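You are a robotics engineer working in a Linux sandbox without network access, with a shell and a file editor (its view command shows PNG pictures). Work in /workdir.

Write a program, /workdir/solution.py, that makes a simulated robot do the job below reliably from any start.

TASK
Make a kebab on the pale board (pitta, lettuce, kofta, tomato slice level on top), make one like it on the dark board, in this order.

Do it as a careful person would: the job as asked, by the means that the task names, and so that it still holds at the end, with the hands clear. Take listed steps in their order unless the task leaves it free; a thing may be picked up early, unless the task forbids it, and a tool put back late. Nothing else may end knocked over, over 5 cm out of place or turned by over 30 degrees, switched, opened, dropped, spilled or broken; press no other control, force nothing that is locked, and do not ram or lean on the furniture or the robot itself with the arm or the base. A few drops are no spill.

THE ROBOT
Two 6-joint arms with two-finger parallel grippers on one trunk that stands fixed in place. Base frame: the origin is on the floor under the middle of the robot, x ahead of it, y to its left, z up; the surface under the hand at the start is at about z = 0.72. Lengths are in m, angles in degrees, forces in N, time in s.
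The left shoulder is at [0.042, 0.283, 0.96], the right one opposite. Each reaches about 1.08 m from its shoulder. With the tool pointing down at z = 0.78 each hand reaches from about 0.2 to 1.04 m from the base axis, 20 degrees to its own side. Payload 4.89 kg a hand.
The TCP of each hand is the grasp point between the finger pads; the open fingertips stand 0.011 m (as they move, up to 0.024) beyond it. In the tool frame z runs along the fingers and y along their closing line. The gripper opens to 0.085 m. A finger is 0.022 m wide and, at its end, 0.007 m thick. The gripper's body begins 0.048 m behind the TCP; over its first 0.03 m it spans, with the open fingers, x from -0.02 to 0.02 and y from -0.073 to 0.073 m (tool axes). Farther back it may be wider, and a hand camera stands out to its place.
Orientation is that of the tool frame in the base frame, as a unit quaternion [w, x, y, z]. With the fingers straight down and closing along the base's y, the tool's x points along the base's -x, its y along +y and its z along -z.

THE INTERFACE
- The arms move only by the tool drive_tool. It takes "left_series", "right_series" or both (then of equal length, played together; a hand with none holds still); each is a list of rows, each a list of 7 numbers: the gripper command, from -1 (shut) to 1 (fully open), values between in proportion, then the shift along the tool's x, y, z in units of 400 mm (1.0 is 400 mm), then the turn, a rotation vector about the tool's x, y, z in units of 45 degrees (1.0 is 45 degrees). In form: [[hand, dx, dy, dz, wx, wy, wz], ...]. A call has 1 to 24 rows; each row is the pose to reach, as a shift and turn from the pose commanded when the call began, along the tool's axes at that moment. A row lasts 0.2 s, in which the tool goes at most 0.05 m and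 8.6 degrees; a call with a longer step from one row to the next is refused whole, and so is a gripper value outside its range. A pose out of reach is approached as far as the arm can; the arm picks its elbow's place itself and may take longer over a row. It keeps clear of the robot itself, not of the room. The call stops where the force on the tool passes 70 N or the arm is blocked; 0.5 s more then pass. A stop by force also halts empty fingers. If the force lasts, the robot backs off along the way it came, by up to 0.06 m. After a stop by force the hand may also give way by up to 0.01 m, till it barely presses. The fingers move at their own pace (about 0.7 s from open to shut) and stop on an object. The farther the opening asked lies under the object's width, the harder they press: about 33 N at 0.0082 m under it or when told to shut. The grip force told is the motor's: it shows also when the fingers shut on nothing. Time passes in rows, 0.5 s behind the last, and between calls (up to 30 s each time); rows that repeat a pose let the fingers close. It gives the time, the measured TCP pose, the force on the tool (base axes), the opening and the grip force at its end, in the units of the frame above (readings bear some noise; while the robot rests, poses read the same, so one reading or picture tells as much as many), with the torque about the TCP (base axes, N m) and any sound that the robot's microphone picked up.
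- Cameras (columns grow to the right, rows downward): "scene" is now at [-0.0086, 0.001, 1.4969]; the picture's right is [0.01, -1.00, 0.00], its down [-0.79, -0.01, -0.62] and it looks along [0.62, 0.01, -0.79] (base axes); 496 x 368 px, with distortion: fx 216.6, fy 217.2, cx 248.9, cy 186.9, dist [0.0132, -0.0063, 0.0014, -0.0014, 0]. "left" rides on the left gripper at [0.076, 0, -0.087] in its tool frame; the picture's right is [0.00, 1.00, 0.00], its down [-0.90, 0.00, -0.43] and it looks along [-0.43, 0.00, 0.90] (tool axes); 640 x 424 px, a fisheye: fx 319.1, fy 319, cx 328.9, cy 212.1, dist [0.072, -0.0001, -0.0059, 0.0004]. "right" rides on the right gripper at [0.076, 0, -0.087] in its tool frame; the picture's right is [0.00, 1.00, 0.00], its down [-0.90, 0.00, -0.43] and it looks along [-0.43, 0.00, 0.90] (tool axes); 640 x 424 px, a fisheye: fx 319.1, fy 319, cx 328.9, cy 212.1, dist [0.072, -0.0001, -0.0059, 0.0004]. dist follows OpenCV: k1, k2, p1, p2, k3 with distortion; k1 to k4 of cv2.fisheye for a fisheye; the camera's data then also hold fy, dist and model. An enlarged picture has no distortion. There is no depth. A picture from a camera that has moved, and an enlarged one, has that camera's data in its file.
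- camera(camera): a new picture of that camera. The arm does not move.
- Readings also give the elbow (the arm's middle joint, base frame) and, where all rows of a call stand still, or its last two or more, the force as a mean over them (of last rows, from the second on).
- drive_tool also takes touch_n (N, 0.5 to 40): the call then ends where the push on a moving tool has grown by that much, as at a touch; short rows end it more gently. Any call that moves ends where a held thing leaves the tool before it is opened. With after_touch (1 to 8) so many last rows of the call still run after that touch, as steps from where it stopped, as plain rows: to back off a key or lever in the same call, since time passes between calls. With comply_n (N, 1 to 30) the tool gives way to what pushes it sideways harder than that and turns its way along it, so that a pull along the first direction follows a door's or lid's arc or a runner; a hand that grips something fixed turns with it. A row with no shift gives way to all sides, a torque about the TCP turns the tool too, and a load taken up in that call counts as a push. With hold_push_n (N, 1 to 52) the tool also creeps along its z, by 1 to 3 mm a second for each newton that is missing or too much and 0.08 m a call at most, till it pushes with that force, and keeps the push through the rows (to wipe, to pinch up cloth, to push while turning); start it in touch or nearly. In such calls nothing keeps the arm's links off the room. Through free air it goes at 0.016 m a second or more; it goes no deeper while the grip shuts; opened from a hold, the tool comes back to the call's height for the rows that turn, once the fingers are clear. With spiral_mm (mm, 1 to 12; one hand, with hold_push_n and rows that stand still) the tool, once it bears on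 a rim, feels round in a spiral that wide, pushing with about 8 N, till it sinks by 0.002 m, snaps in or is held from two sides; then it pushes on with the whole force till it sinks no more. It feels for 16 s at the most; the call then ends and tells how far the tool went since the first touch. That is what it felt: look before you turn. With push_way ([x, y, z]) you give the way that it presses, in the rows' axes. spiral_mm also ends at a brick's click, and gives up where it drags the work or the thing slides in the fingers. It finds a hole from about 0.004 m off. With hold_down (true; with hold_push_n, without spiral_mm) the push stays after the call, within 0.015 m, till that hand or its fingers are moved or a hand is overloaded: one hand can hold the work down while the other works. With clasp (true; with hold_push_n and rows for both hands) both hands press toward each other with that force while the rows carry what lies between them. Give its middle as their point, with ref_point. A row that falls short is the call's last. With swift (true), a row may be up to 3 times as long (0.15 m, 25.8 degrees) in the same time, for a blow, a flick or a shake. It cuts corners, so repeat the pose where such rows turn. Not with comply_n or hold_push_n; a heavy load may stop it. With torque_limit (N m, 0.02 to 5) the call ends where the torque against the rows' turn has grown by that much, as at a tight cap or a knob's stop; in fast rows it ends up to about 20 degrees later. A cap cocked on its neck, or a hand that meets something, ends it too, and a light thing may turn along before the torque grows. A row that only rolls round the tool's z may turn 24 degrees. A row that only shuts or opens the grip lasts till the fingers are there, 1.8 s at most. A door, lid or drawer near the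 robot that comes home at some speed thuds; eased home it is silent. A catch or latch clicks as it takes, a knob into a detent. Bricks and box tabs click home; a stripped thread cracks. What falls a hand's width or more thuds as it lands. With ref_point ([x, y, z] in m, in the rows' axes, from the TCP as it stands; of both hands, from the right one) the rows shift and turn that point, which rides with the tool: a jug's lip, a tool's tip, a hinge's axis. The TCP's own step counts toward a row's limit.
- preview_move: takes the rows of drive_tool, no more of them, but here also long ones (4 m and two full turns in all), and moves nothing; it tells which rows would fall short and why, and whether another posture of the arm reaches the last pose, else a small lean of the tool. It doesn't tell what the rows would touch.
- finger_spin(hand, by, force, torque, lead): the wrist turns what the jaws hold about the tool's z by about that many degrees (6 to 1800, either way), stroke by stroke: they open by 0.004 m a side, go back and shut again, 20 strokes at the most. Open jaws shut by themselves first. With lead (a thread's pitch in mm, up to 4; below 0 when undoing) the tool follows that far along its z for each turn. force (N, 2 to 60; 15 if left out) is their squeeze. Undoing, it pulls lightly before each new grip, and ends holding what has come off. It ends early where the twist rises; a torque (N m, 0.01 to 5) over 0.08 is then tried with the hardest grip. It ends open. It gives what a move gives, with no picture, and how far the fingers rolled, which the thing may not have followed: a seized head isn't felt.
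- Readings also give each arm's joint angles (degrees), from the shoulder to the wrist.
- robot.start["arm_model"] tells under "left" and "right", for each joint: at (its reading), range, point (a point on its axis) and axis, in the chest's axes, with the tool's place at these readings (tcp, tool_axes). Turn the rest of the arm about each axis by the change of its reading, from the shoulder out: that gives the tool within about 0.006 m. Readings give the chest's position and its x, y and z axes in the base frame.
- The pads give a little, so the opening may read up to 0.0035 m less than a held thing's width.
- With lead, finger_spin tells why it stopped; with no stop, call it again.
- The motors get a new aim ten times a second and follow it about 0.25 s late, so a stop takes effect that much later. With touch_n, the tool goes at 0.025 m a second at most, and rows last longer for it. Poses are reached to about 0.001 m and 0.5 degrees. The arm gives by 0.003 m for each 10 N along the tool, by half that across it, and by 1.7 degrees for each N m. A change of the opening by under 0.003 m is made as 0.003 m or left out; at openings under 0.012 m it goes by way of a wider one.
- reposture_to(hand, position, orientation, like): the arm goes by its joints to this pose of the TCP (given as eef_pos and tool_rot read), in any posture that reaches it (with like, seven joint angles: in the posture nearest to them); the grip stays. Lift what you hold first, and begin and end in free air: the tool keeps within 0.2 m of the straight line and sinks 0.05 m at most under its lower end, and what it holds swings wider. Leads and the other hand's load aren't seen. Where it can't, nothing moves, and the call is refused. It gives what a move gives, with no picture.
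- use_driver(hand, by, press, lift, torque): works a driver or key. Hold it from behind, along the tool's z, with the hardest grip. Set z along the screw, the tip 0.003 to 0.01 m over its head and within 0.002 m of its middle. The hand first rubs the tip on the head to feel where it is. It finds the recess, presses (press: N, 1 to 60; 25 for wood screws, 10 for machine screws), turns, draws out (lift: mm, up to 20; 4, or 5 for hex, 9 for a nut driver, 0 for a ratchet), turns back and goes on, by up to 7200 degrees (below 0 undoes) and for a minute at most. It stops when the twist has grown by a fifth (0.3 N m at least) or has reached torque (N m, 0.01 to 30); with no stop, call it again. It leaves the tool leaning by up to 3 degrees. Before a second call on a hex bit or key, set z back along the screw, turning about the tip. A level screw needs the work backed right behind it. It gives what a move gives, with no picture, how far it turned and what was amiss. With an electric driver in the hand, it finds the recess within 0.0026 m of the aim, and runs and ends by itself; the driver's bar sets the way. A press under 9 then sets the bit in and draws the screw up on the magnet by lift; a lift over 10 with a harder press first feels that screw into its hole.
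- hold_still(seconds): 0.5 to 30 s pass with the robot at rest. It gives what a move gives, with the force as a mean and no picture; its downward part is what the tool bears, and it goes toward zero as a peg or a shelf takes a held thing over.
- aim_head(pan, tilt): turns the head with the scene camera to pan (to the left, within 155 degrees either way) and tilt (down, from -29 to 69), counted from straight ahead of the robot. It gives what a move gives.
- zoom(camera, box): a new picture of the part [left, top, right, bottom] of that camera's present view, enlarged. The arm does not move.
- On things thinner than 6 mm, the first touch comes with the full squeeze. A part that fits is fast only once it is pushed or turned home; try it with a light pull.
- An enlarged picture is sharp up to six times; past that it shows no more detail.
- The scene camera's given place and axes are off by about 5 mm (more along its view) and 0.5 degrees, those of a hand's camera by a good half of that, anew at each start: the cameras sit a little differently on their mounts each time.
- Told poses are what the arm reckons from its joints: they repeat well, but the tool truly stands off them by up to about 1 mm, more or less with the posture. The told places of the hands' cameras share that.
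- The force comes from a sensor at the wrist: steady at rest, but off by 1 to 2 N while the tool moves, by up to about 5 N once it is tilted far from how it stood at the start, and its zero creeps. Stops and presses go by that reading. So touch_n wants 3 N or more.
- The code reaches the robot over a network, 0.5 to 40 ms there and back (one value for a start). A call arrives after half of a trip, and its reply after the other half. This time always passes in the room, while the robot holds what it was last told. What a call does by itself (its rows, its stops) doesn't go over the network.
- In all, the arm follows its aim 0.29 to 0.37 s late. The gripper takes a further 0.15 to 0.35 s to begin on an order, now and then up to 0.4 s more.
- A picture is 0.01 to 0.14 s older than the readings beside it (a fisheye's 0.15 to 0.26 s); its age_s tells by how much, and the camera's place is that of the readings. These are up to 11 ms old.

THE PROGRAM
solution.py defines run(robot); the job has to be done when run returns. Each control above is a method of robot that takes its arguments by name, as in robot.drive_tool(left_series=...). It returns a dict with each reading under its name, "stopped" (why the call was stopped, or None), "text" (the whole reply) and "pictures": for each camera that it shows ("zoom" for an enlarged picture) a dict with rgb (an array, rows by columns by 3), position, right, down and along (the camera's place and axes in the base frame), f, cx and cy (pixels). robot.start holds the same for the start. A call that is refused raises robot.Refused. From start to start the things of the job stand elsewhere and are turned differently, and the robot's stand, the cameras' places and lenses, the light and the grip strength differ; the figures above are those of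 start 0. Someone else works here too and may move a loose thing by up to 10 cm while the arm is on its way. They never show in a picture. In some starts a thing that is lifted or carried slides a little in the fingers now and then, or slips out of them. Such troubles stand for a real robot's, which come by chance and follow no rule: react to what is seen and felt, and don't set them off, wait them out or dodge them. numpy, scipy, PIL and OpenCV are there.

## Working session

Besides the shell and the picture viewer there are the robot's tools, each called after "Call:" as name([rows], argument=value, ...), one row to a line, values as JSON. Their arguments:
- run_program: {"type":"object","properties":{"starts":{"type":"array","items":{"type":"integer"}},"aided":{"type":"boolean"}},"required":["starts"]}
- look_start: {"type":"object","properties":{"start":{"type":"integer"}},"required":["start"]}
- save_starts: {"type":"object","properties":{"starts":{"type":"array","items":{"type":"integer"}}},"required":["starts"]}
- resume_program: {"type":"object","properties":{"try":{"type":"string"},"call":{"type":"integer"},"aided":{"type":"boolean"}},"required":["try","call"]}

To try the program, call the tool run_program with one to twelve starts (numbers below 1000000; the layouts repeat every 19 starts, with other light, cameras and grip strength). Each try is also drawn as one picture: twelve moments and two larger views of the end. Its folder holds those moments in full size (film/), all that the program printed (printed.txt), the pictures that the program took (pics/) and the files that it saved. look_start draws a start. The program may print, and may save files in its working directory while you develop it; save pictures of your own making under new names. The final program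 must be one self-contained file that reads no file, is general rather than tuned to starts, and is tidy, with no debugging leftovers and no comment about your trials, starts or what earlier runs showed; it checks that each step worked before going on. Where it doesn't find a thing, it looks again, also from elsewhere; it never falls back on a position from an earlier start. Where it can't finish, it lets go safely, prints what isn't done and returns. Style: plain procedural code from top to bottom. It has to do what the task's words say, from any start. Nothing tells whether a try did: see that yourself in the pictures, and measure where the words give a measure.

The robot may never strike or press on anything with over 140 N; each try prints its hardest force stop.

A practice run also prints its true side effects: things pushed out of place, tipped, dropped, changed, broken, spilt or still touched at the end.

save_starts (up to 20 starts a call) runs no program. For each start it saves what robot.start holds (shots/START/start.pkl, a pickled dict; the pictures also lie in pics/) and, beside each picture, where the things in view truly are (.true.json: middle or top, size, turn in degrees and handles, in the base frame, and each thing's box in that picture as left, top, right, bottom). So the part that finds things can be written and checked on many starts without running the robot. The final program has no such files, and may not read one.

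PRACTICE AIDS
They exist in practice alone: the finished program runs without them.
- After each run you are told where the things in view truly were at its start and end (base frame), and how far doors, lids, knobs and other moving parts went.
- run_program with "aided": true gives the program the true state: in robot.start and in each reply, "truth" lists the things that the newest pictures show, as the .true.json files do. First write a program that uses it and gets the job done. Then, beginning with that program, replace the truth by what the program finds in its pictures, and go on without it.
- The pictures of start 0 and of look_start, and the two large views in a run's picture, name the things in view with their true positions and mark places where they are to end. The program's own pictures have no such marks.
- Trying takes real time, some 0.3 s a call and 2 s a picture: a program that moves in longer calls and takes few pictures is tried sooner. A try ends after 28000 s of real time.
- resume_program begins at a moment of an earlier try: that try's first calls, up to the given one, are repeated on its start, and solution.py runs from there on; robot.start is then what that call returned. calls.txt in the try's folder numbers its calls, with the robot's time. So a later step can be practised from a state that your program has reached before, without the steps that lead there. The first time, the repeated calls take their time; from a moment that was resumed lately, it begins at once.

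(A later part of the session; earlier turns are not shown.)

```bash
cd /workdir/dev; cat p3_move.py; cat hooks.py; cat lg.sh
```

```text
# ---------------------------------------------------------------- moving

def adopt_reading(cell, hand):
    """Takes the measured pose of a hand as the one that it is told to hold."""
    position, axes = cell["frame"][hand] = read_frame(cell["reading"], hand)
    opening = cell["pose"][hand][5]
    yaw = np.degrees(np.arctan2(-axes[1, 0], -axes[0, 0]))
    lean = np.degrees(np.arctan2(axes[:2, 2] @ heading(yaw + 90), -axes[2, 2]))
    cell["pose"][hand] = np.array([*(position + finger_reach(opening) * axes[:, 2]), yaw, lean, opening])


def rows_to(cell, hand, poses):
    position, axes = cell["frame"][hand]
    rows = []
    for pose in poses:
        new_position, new_axes = tool_frame(pose)
        rows.append([2 * pose[5] / FULL_OPENING - 1, *(axes.T @ (new_position - position) / 0.4),
                     *(Rotation.from_matrix(axes.T @ new_axes).as_rotvec(degrees=True) / 45)])
    return {hand + "_series": np.array(rows).tolist()}


def drive(cell, hand, waypoints, step=0.045, **options):
    """Moves a hand through poses in straight lines. False if it was stopped on the way."""
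    poses = [cell["pose"][hand]]
    for goal in waypoints:
        length = distance(goal[:3], poses[-1][:3])
        count = max(length / step, (length + 0.013) / 0.046, distance(goal[3:5], poses[-1][3:5]) / 7.5)
        line = np.linspace(poses[-1], goal, int(np.ceil(count)) + 1)[1:]
        line[:, 5] = goal[5]
        poses.extend(line)
    for first in range(1, len(poses), 22):
        part = poses[first:first + 22]
        reading = cell["reading"] = cell["robot"].drive_tool(**rows_to(cell, hand, part), **options)
        cell["pose"][hand], cell["frame"][hand] = part[-1], tool_frame(part[-1])
        (position, axes), (told_position, told_axes) = read_frame(reading, hand), cell["frame"][hand]
        if reading["stopped"] or distance(position, told_position) > 0.003 or distance(axes, told_axes) > 0.04:
            adopt_reading(cell, hand)
        if reading["stopped"]:
            return False
    return True


def raised(pose, by):
    return pose + (0, 0, by, 0, 0, 0)


def travel(cell, hand, goal, clear_z=CARRY_Z):
    """Moves a hand to a pose, keeping at least at clear_z between the two places."""
    pose = cell["pose"][hand]
    waypoints = []
    if distance(pose[:2], goal[:2]) > 0.02 or distance(pose[3:5], goal[3:5]) > 20:
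        waypoints = [raised(end, clear_z - end[2]) for end in (pose, goal) if end[2] < clear_z - 0.005]
    return drive(cell, hand, waypoints + [goal])


def set_opening(cell, hand, opening, **options):
    """Moves the fingers alone. Gives the grip force."""
    row = [2 * float(opening) / FULL_OPENING - 1, 0, 0, 0, 0, 0, 0]
    reading = cell["reading"] = cell["robot"].drive_tool(**{hand + "_series": [row]}, **options)
    position, axes = cell["frame"][hand]
    cell["pose"][hand] = np.array([*(position + finger_reach(opening) * axes[:, 2]), *cell["pose"][hand][3:5], opening])
    if reading["stopped"] or options:
        adopt_reading(cell, hand)
    return reading[hand + "_grip_force"]


def in_reach(cell, hand, poses):
    """Whether a hand could go through these poses in turn."""
    path = [cell["pose"][hand]]
    for goal in poses:
        path.extend(np.linspace(path[-1], goal, int(abs(goal[3] - path[-1][3]) / 120) + 2)[1:])
    try:
        return "would fall short" not in cell["robot"].preview_move(**rows_to(cell, hand, path[1:]))["text"]
    except cell["robot"].Refused:
        return False


def park(cell, hand):
    """Takes an empty hand up and to its own side, out of the way and out of the view."""
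    goal = np.array([*PARKED[hand], 0, 0, FULL_OPENING])
    if distance(cell["pose"][hand][:3], goal[:3]) > 0.05:
        travel(cell, hand, goal)


def other_hand(hand):
    return "left" if hand == "right" else "right"


def holds(cell, hand):
    return cell["reading"][hand + "_grip_force"] > 0.7


def put_down(cell, hand):
    """Lowers whatever a hand still holds until it touches, and lets go."""
    if holds(cell, hand):
        pose = cell["pose"][hand]
        drive(cell, hand, [raised(pose, TABLE_Z + 0.004 - pose[2])], step=0.005, touch_n=3)
        set_opening(cell, hand, min(pose[5] + 0.025, FULL_OPENING))
        drive(cell, hand, [raised(cell["pose"][hand], 0.05)])


def wrist_yaw(cell, hand, yaw):
    """This yaw or its opposite: the one inside the wrist's range that is nearest to the present one."""
    yaws = wrap(yaw, 180) + np.array([-180, 0, 180])
    return min(yaws[np.abs(yaws) <= 105], key=lambda each: abs(each - cell["pose"][hand][3]))


def viewing_yaw(cell, hand, thing):
    """The yaw at which the fingers close across a filling, and along a pitta or a board."""
    return wrist_yaw(cell, hand, thing["yaw"] + (0 if thing["kind"] in GRIPS else 90))


def choose_hand(cell, thing, target):
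    """The hand that reaches both a thing and where it is to go, with the other one parked."""
    first = "left" if thing["kind"] == "pitta" or thing["kind"] in BOARDS else "right"
    for hand in (first, other_hand(first), first):
        park(cell, other_hand(hand))
        ends = [upright(each["xy"], each["z"] + 0.03, viewing_yaw(cell, hand, each), FULL_OPENING)
                for each in (thing, target)]
        if in_reach(cell, hand, ends):
            break
    return hand


# ---------------------------------------------------------------- finding things

def look(cell, hand):
    """A classified picture from a hand's camera."""
    reading = cell["reading"]
    picture = dict(cell["robot"].camera(camera=hand)["pictures"][hand])
    picture["position"] = picture["position"] + read_frame(reading, hand)[1] @ cell["mount"][hand]
    return classify(picture, gripper_mask(picture, reading, hand))


def overview(cell):
    """A classified, enlarged picture of the table from the head, with both hands parked."""
    for hand in PARKED:
        park(cell, hand)
    whole = cell["robot"].camera(camera="scene")["pictures"]["scene"]
    corners = project(whole, [(*(TABLE_MIDDLE + (x, y)), TABLE_Z) for x in (-0.36, 0.36) for y in (-0.6, 0.6)])
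    box = np.clip([corners.min(axis=0), corners.max(axis=0)], 0, whole["rgb"].shape[1::-1]).astype(int)
    return classify(cell["robot"].zoom(camera="scene", box=box.ravel().tolist())["pictures"]["zoom"])


def floor_heights(kind):
    """The heights at which a kind may rest when it is not on a board."""
    return {"pitta": (TRIVET_Z, TABLE_Z), **dict.fromkeys(BOARDS, (TABLE_Z,))}.get(kind, (TRAY_Z,))


def stack_height(cell, kind, xy):
    """The top of the board, or of the layers on it, that a thing here would rest on; None if there is none."""
    tops = [top_of(layer) for stack in cell["stacks"].values() for layer in stack
            if kind in LAYERS and layer["kind"] != kind and covers(layer, xy)]
    return max(tops, default=None)


def spot(cell, view, kind, near, reach, but=()):
    """A loose thing of this kind in a view, at the height of whatever it lies on; None if none is seen."""
    but = [*but, *(layer for stack in cell["stacks"].values() for layer in stack[1:] if layer["kind"] == kind)]
    expected = stack_height(cell, kind, near)
    heights = floor_heights(kind) + (() if expected is None else (expected,))
    found = [thing for thing in (locate(view, kind, z, near, reach, but) for z in heights) if thing]
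    if not found:
        return None
    thing = max(found, key=lambda each: each["fit"] - distance(each["xy"], near) * 0.25 / max(reach, 0.12))
    z = stack_height(cell, kind, thing["xy"])
    if z is None and thing["z"] not in floor_heights(kind):
        z = floor_heights(kind)[-1]
    return thing if z in (None, thing["z"]) else locate(view, kind, z, thing["xy"], 0.03, but)


def survey(cell):
    """Notes roughly where the boards and the ingredients are."""
    view = overview(cell)
    for kind in LAYERS + BOARDS:
        cell["stock"][kind] = []
        for _ in range(len(BOARDS) if kind in LAYERS else 1):
            thing = locate(view, kind, floor_heights(kind)[0], TABLE_MIDDLE, 0.6, cell["stock"][kind])
            if thing:
                cell["stock"][kind].append(thing)
    for board in BOARDS:
        cell["stacks"][board] = cell["stock"].pop(board)


def search(cell, kind):
    """Looks for a kind all over the table: from the head, then from above with each hand."""
    thing = spot(cell, overview(cell), kind, TABLE_MIDDLE, 0.6)
    for hand, side in (("left", 1), ("right", -1)):
        for x, y in ((0.42, 0.3), (0.72, 0.3), (0.72, 0.0), (0.42, 0.0)):
            if thing is None:
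                park(cell, other_hand(hand))
                travel(cell, hand, upright((x, side * y), TABLE_Z + 0.25, 0, FULL_OPENING))
                thing = spot(cell, look(cell, hand), kind, np.array([x, side * y]), 0.3)
    return thing


def inspect(cell, hand, thing):
    """Looks at a thing from above. Gives it as it really lies, with the view; None if it is nowhere near."""
    kind = thing["kind"]
    near, far = 0.10 if kind in GRIPS else 0.14, 0.24
    height = near
    for _ in range(5):
        yaw = viewing_yaw(cell, hand, thing)
        travel(cell, hand, upright(thing["xy"] + 0.03 * heading(yaw), thing["z"] + height, yaw, FULL_OPENING))
        view = look(cell, hand)
        seen = spot(cell, view, kind, thing["xy"], 0.12 if height == near else 0.2)
        if seen and height == near and distance(seen["xy"], thing["xy"]) < 0.035:
            return dict(seen, view=view)
        if not seen and height == far:
            break
        thing, height = (seen, near) if seen else (thing, far)
    return None


def follow_stack(cell, view, stack):
    """Finds the top of a stack again, and notes it if the stack has been moved. False if it is not seen."""
    top = stack[-1]
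    but = [layer for other in cell["stacks"].values() for layer in other
           if other is not stack and layer["kind"] == top["kind"]]
    seen = locate(view, top["kind"], top["z"], top["xy"], 0.12, but)
    if seen is None:
        return False
    turn = wrap(seen["yaw"] - top["yaw"], 180)
    if len(stack) == 1 or distance(seen["xy"], top["xy"]) > 0.008 or abs(turn) > 8:
        stack[:] = [carried(layer, top, dict(seen, yaw=top["yaw"] + turn)) for layer in stack]
    return True




# ================= development hooks =================
import time as _time, pickle as _pickle
_D = {"truth": [], "n": 0, "t": 0}
_K = {'warm pitta': 'pitta', 'cos lettuce leaf': 'lettuce', 'lamb kofta': 'kofta', 'tomato slice': 'tomato'}
np.set_printoptions(precision=4, suppress=True, linewidth=200)
_print = print
_LOG = open("log.txt", "w", buffering=1)
def print(*a, **k):
    _print(*a, file=_LOG)
    if a and str(a[0]).startswith(("Both", "Not done")): _print(*a)
def _note(r):
    T = r.get("truth")
    if isinstance(T, dict): T = T.get("things")
    if not T: return
    _D["now"] = T
    old = _D["truth"]
    for t in T:
        same = [o for o in old if o["name"] == t["name"]]
        o = min(same, key=lambda o: distance(o["centre"], t["centre"])) if same else None
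        if o is None or distance(o["centre"], t["centre"]) > 0.004:
            print(f"      TRUTH t={r.get('t')} {t['name']} {t['centre']} yaw {t.get('yaw')} tilt {t.get('tilt')} top {t.get('top_z')}" + (f" corners {t['corners']}" if 'corners' in t and o else ""))
            old.append(t)
class _Robot:
    def __init__(s, robot): s._r = robot; s.start = robot.start; s.Refused = robot.Refused
    def __getattr__(s, name):
        def call(**kw):
            r = getattr(s._r, name)(**kw); _D["n"] += 1; _D["t"] = r.get("t", _D["t"])
            if name == "drive_tool":
                h = "left" if "left_series" in kw else "right"
                print(f"  #{_D['n']} t={r['t']} {h[0]} rows {len(kw[h+'_series'])} p {r[h+'_eef_pos']} F {r[h+'_force']} w {r[h+'_width']} gf {r[h+'_grip_force']}", {k: v for k, v in kw.items() if 'series' not in k} or "", "STOP " + r["stopped"][:110] if r["stopped"] else "", "SOUND " + str(r.get("sound")) if r.get("sound") else "")
            elif name == "preview_move":
                _D["n"] += 0
                if "would fall short" in r["text"]: print(f"  #{_D['n']} preview", r["text"][:160].replace("\n", " "))
            else:
                print(f"  #{_D['n']} t={r.get('t')} {name} {kw}")
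            _note(r)
            return r
        return call
def _wrap(name, show=None):
    f = globals()[name]
    def g(*a, **k):
        r = f(*a, **k)
        print(f" {name}:", show(a, r) if show else r)
        return r
    globals()[name] = g
def _thing(a, r):
    if r is None: return "None"
    s = f"{r['kind']} {r['xy']} yaw {r['yaw']:.0f} z {r['z']:.4f} fit {r['fit']:.2f}"
    T = [t for t in _D.get("now", []) if _K.get(t["name"], t["name"]) == r["kind"]]
    if T:
        t = min(T, key=lambda t: distance(t["centre"][:2], r["xy"]))
        s += f" | err {((r['xy'] - t['centre'][:2]) * 1000).round(1)} true z {t['centre'][2]} yaw {t.get('yaw')}"
    return s
_wrap("choose_grip", lambda a, r: {k: round(float(v), 4) for k, v in r.items() if k != "pads"})
_classify = classify
def classify(picture, mask=1):
    _D["k"] = _D.get("k", 0) + 1
    _pickle.dump({"picture": {k: v for k, v in picture.items() if k != "rgb"}, "png": cv2.imencode(".png", picture["rgb"])[1], "mask": None if np.isscalar(mask) else np.packbits(mask), "truth": _D.get("now"), "n": _D["n"]}, open(f"view{_D['n']:03d}.pkl", "wb"))
    return _classify(picture, mask)
for _n in ("spot", "inspect", "search", "pick_filling", "slid"): _wrap(_n, _thing)
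for _n in ("measure_rim", "find_overhang", "plan_drape", "choose_hand", "lies_right", "add_layer", "mount_error", "scoop_pitta", "choose_pinch", "pinch_pitta"): _wrap(_n)
_wrap("follow_stack", lambda a, r: f"{r} " + _thing(a, a[2][-1]))
_wrap("survey", lambda a, r: "\n   ".join([""] + [_thing(a, t) for v in [*a[0]["stock"].values(), *a[0]["stacks"].values()] for t in v]))
_run = run
def run(robot):
    _note(robot.start); t0 = _time.time()
    _run(_Robot(robot)); print("real", t0, _time.time() - t0, "robot", _D["t"])
#!/bin/bash
d=$(ls -d /workdir/runs/$1 | head -1); f=$d/log.txt; [ -f $f ] || f=$d/printed.txt
sed -e 's/ corners.*//' -e 's/yaw None tilt None//' -e 's/ yaw None//' -e 's/ top None//' -e 's/STOP stopped in row/STOP/' -e 's/(\(right\|left\) hand): the force on the tool changed.*/touch/' -e 's/(\(right\|left\) hand): the held thing left.*/LOST/' -e 's/np.float64//g' -e 's/0000000[0-9]*//g' -e "s/{'touch_n': .}//" -e 's/ rows / x/' -e 's/cos lettuce //' -e 's/true z/tz/' -e "s/'//g" -e 's/  */ /g' $f | grep -v "camera\|^\.\.\.\.\|choose_hand\|lies_right: False" | cut -c1-170
```

```bash
cd /workdir/dev; cat p4_task.py
```

```text
# ---------------------------------------------------------------- the pitta

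def drape_path(board, grip, lean, end):
    """Poses that lay a hanging pitta along a board, far end first, with the tool toward one end of the board."""
    azimuth = board["yaw"] + end + grip["slant"]
    far = board["xy"] + (grip["radius"] - 0.004) * heading(azimuth)
    length = 2 * grip["radius"] - 0.016
    arc = [(0, HANG_Z - top_of(board))] + [length * heading(angle) + (0, 0.006) for angle in range(90, -1, -15)]
    return [leaning(far - back * heading(azimuth), top_of(board) + up, azimuth, lean, 0) for back, up in arc]


def plan_drape(cell, hand, board, grip, first=()):
    """The lean and the board's end from which the hand, after the poses "first", can lay the pitta; or None."""
    for lean in np.sign(grip["lean"]) * np.array([40, 28, 16]):
        for end in sorted((0, 180), key=lambda each: abs(drape_path(board, grip, lean, each)[0][3])):
            path = drape_path(board, grip, lean, end)
            if abs(path[0][3]) < 150 and in_reach(cell, hand, [*first, path[1], path[-1]]):
                return lean, end
    return None


def find_overhang(cell, hand, pitta, board):
    """A grip on a part of the pitta's rim that stands free over the table, near one of its ends; or None."""
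    for axis in sorted((pitta["yaw"], pitta["yaw"] + 180), key=lambda each: heading(each)[1]):
        yaw = viewing_yaw(cell, hand, pitta)
        beside = pitta["xy"] - 0.115 * heading(axis) + 0.03 * heading(yaw)
        travel(cell, hand, upright(beside, CARRY_Z, yaw, FULL_OPENING))
        view = look(cell, hand)
        seen = locate(view, "pitta", pitta["z"], pitta["xy"], 0.03)
        if seen is None or distance(seen["xy"], pitta["xy"]) > 0.02:
            return None
        for slant in (0, -8, 8, -16, 16, -24, 24, -32, 32):
            azimuth = axis + slant
            radius = 1 / np.linalg.norm(heading(slant) / SIZES["pitta"][:2])
            if not table_beside(view, seen["xy"] - radius * heading(azimuth), azimuth, pitta["z"]):
                continue
            radius, z = measure_rim((pitta["view"], view), pitta["xy"], azimuth)
            if z < TABLE_Z + 0.016:
                continue
            lean = 40 * np.sign(wrap(azimuth))
            grip = {"rim": pitta["xy"] - radius * heading(azimuth), "z": z, "azimuth": azimuth,
                    "slant": slant, "radius": radius, "lean": lean}
            if plan_drape(cell, hand, board, grip, [leaning(grip["rim"], z - 0.016, azimuth, lean, 0.034)]):
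                return grip
    return None


def scoop_pitta(cell, hand, grip):
    """Slides one finger under the free rim and closes lightly on it."""
    azimuth, lean = grip["azimuth"], grip["lean"]
    inside, low = grip["rim"] + 0.011 * heading(azimuth), max(grip["z"] - 0.016, TABLE_Z + 0.007)
    outside = leaning(inside - 0.022 * heading(azimuth), low, azimuth, lean, 0.034)
    travel(cell, hand, raised(outside, 0.03))
    if not drive(cell, hand, [outside, leaning(inside, low, azimuth, lean, 0.034)], step=0.005, touch_n=4):
        drive(cell, hand, [raised(outside, 0.005), raised(outside, 0.05)], step=0.02)
        return False
    drive(cell, hand, [leaning(inside, low + 0.012, azimuth, lean, 0.014)])
    return any(set_opening(cell, hand, opening) > 2.5 for opening in (0.009, 0.006, 0.003))


def choose_pinch(cell, hand, pitta, board, failed):
    """A grip on an end of a pitta that lies flat, unlike those that have failed; or None."""
    grips = []
    for axis, slant in product((pitta["yaw"], pitta["yaw"] + 180), (0, -15, 15)):
        radius = 1 / np.linalg.norm(heading(slant) / SIZES["pitta"][:2])
        rim = pitta["xy"] - radius * heading(axis + slant)
        cost = abs(slant) / 60 + 0.1 * heading(axis)[1] + sum(np.exp(-distance(rim, other) / 0.02) for other in failed)
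        grips.append({"rim": rim, "z": pitta["z"], "azimuth": axis + slant, "slant": slant, "radius": radius,
                      "lean": np.sign(wrap(axis + slant)), "cost": cost, "flat": True})
    for grip in sorted(grips, key=lambda each: each["cost"]):
        if plan_drape(cell, hand, board, grip, [pinch_pose(grip)]):
            return grip
    return None


def pinch_pose(grip):
    xy = grip["rim"] + 0.017 * heading(grip["azimuth"])
    return upright(xy, grip["z"] + 0.035, wrap(grip["azimuth"] - 90 * grip["lean"]), 0.04)


def pinch_pitta(cell, hand, grip):
    """Comes down astride the rim and pinches up a fold."""
    over = pinch_pose(grip)
    travel(cell, hand, over)
    if drive(cell, hand, [raised(over, -0.07)], step=0.004, touch_n=3):
        return False
    if set_opening(cell, hand, 0.005, hold_push_n=3) > 2.5 or set_opening(cell, hand, 0.002) > 2.5:
        return True
    set_opening(cell, hand, over[5])
    return False


def lift_pitta(cell, hand, grip):
    """Peels the gripped pitta up until it hangs."""
    start = cell["pose"][hand]
    forward = np.array([*heading(grip["azimuth"]), 0, 0, 0, 0])
    arc = [raised(start + 0.135 * (1 - cos) * forward, 0.15 * sin) for cos, sin in heading(np.arange(15, 76, 15)).T]
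    hanging = upright(start[:2] + 0.09 * forward[:2], HANG_Z, start[3], start[5])
    return drive(cell, hand, arc + [hanging], step=0.03)


def lay_pitta(cell, hand, grip, stack):
    """Carries the hanging pitta to its board, lays it there and lets go."""
    opening = cell["pose"][hand][5]
    plan = plan_drape(cell, hand, stack[0], grip)
    if plan is None:
        return False
    yaw = drape_path(stack[0], grip, *plan)[0][3]
    if not drive(cell, hand, [upright(stack[0]["xy"], HANG_Z, yaw, opening)], step=0.035):
        return False
    follow_stack(cell, look(cell, hand), stack)
    lean, end = plan_drape(cell, hand, stack[0], grip) or plan
    path = [np.append(pose[:5], opening) for pose in drape_path(stack[0], grip, lean, end)]
    if not drive(cell, hand, path[:1], step=0.03) or not drive(cell, hand, path[1:], step=0.02):
        return False
    azimuth, low = stack[0]["yaw"] + end + grip["slant"], path[-1]
    wide = 0.04 if grip.get("flat") else 0.022
    drive(cell, hand, [leaning(low[:2], low[2], azimuth, lean, wide)])
    back = leaning(low[:2] - 0.022 * heading(azimuth), low[2] + 0.006, azimuth, lean, wide)
    drive(cell, hand, [back], step=0.01)
    drive(cell, hand, [raised(back, 0.08)])
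    return True


def move_pitta(cell, hand, pitta, stack, failed):
    """Tries to bring a pitta onto a board. Gives where it should be now."""
    if pitta["z"] == TRIVET_Z and len(failed) < 3:
        grip, take = find_overhang(cell, hand, pitta, stack[0]), scoop_pitta
    else:
        grip, take = choose_pinch(cell, hand, pitta, stack[0], failed), pinch_pitta
    if grip is None or not take(cell, hand, grip):
        failed.append(grip["rim"] if grip else pitta["xy"])
        return pitta
    if lift_pitta(cell, hand, grip) and lay_pitta(cell, hand, grip, stack):
        return dict(pitta, xy=stack[0]["xy"], yaw=stack[0]["yaw"], z=top_of(stack[0]))
    put_down(cell, hand)
    return dict(pitta, xy=cell["pose"][hand][:2])


# ---------------------------------------------------------------- the fillings

def choose_grip(thing, failed):
    """The grip with the most room for the fingers, and unlike those that have failed."""
    taken = clutter(thing["view"], thing)
    footprint = np.stack(np.meshgrid(np.linspace(-0.011, 0.011, 12), np.linspace(-0.001, 0.0085, 11))).reshape(2, -1)
    grips = []
    for along, turn, width, drawback in GRIPS[thing["kind"]]:
        frame = {"xy": point_on(thing, along, 0), "yaw": thing["yaw"] + turn}
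        for left, right in product(np.minimum(width + np.array([0.008, 0.012, 0.016]), FULL_OPENING) / 2, repeat=2):
            pads = np.array([point_on(frame, 0, left), point_on(frame, 0, -right)])
            cost = drawback + 15 * abs(left - right) - 10 * (left + right - width)
            for side, gap in ((1, left), (-1, right)):
                cost += taken(point_on(frame, footprint[0, :, None], side * (gap + footprint[1, :, None])))
            cost += sum(np.exp(-distance(pads, other) / 0.008) for other in failed)
            grips.append({"cost": cost, "along": along, "turn": turn, "width": width, "pads": pads,
                          "across": (left - right) / 2, "opening": left + right})
    return min(grips, key=lambda grip: grip["cost"])


def grip_pose(cell, hand, thing, grip, height):
    yaw = thing["yaw"] + grip["turn"]
    xy = point_on(thing, grip["along"], 0) + grip["across"] * heading(yaw + 90)
    return upright(xy, thing["z"] + height, wrist_yaw(cell, hand, yaw), grip["opening"])


def pick_filling(cell, hand, thing, grip, leeway):
    """Grips a filling lightly from above. Gives it as it lies between the fingers, or None.

    The fingers feel their way down, and may be stopped higher than the filling's underside by the leeway.
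    """
    give, force, height = SQUEEZES[thing["kind"]]
    travel(cell, hand, grip_pose(cell, hand, thing, grip, 0.04))
    seen = spot(cell, look(cell, hand), thing["kind"], thing["xy"], 0.03)
    if seen is None or distance(seen["xy"], thing["xy"]) > 0.012:
        return None
    seen["yaw"] = thing["yaw"] + wrap(seen["yaw"] - thing["yaw"], 180)
    over = grip_pose(cell, hand, seen, grip, 0.022)
    travel(cell, hand, over)
    touched = not drive(cell, hand, [raised(over, -0.03)], step=0.003, touch_n=3)
    floor = cell["pose"][hand][2] if touched else seen["z"]
    if floor > seen["z"] + height + leeway:
        return None
    underside, first = min(floor, seen["z"] + 0.002), grip["width"] - give
    tips = max(floor + 0.0015, underside + height) + finger_reach(first - 0.003) - finger_reach(grip["opening"])
    drive(cell, hand, [raised(over, tips - over[2])])
    if any(set_opening(cell, hand, first - 0.0032 * count) >= force for count in range(6)):
        return dict(seen, xy=seen["xy"] + over[:2] - point_on(seen, grip["along"], 0), z=underside)
    set_opening(cell, hand, grip["opening"])
    return None


def lay_filling(cell, hand, thing, grip, stack):
    """Carries the gripped filling to a stack, sets it on the middle of the top layer and lets go."""
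    start = cell["pose"][hand]
    for side, z in ((1, CARRY_Z), (1, CARRY_Z + 0.08), (-1, CARRY_Z + 0.04)):
        yaw = wrist_yaw(cell, hand, stack[-1]["yaw"])
        aside = heading(yaw + 90) * (0.08 if thing["kind"] == "tomato" else 0.125)
        aside *= side if aside @ (start[:2] - stack[-1]["xy"]) > 0 else -side
        beside = upright(stack[-1]["xy"] + aside + 0.03 * heading(yaw), z, yaw, start[5])
        if not travel(cell, hand, beside) or not holds(cell, hand):
            return False
        view = look(cell, hand)
        if follow_stack(cell, view, stack):
            break
    else:
        return False
    held, below = carried(thing, place_of(start), place_of(beside)), stack[-1]
    held = slid(view, held) or held
    turn = wrap(below["yaw"] - (yaw if held["kind"] == "tomato" else held["yaw"]), 180)
    goal = carried(place_of(beside), held, {"xy": below["xy"], "z": top_of(below) + 0.001, "yaw": held["yaw"] + turn})
    down = upright(goal["xy"], goal["z"], goal["yaw"], start[5])
    if not travel(cell, hand, raised(down, 0.022)):
        return False
    drive(cell, hand, [down], step=0.004, touch_n=3)
    set_opening(cell, hand, min(grip["width"] + 0.011, FULL_OPENING))
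    drive(cell, hand, [raised(cell["pose"][hand], 0.03)], step=0.015)
    return True


def slid(view, held):
    """A held filling as it now lies, if it is clearly seen to have slid in the fingers; else None."""
    seen = locate(view, held["kind"], held["z"], held["xy"], 0.03)
    if seen is None or seen["fit"] < 0.45:
        return None
    turned = held["kind"] != "tomato" and abs(wrap(seen["yaw"] - held["yaw"], 180)) > 6
    return seen if turned or distance(seen["xy"], held["xy"]) > 0.005 else None


def move_filling(cell, hand, thing, stack, failed):
    """Tries to bring a filling onto a stack. Gives where it should be now."""
    grip = choose_grip(thing, failed)
    gripped = pick_filling(cell, hand, thing, grip, 0.004 + 0.002 * len(failed))
    if gripped is None:
        failed.append(grip["pads"])
        return thing
    if lay_filling(cell, hand, gripped, grip, stack):
        return dict(thing, xy=stack[-1]["xy"], yaw=stack[-1]["yaw"], z=top_of(stack[-1]))
    put_down(cell, hand)
    return dict(thing, xy=cell["pose"][hand][:2], yaw=cell["pose"][hand][3])


# ---------------------------------------------------------------- the job

def lies_right(thing, below):
    """Whether a layer lies on the middle of the one below, and along it."""
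    centred = np.all(np.abs(offset_from(below, thing["xy"])) <= TOLERANCE[thing["kind"]])
    return centred and (thing["kind"] == "tomato" or abs(wrap(thing["yaw"] - below["yaw"], 180)) < 20)


def add_layer(cell, kind, stack):
    """Puts one ingredient on a stack, until it is seen to lie right there."""
    stock = cell["stock"][kind]
    thing, failed = stock.pop(0) if stock else None, []
    for _ in range(ATTEMPTS):
        thing = thing or search(cell, kind)
        if thing is None:
            return False
        hand = choose_hand(cell, thing, stack[-1])
        thing = inspect(cell, hand, thing)
        if thing and lies_right(thing, stack[-1]):
            stack.append(thing)
            return True
        if thing:
            thing = (move_pitta if kind == "pitta" else move_filling)(cell, hand, thing, stack, failed)
    return False


def make_kebabs(cell):
    """Gives what is not done, or None."""
    survey(cell)
    for board in BOARDS:
        stack = cell["stacks"][board]
        if not stack:
            return f"the {board} was not found"
        for kind in LAYERS:
            if not add_layer(cell, kind, stack):
                return f"the kebab on the {board} lacks its {kind} and all that comes after it"
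    return None


def run(robot):
    start = robot.start
    cell = {"robot": robot, "reading": start, "pose": {}, "frame": {}, "mount": {}, "stock": {}, "stacks": {}}
    for hand in PARKED:
        cell["pose"][hand] = upright((0, 0), 0, 0, FULL_OPENING)
        adopt_reading(cell, hand)
        cell["mount"][hand] = mount_error(start, hand)
    try:
        undone = make_kebabs(cell)
    except robot.Refused as refusal:
        undone = f"the kebabs are unfinished, as the robot refused a call ({refusal})"
    for hand in PARKED:
        put_down(cell, hand)
        park(cell, hand)
    print("Both kebabs are made." if undone is None else f"Not done: {undone}.")
```

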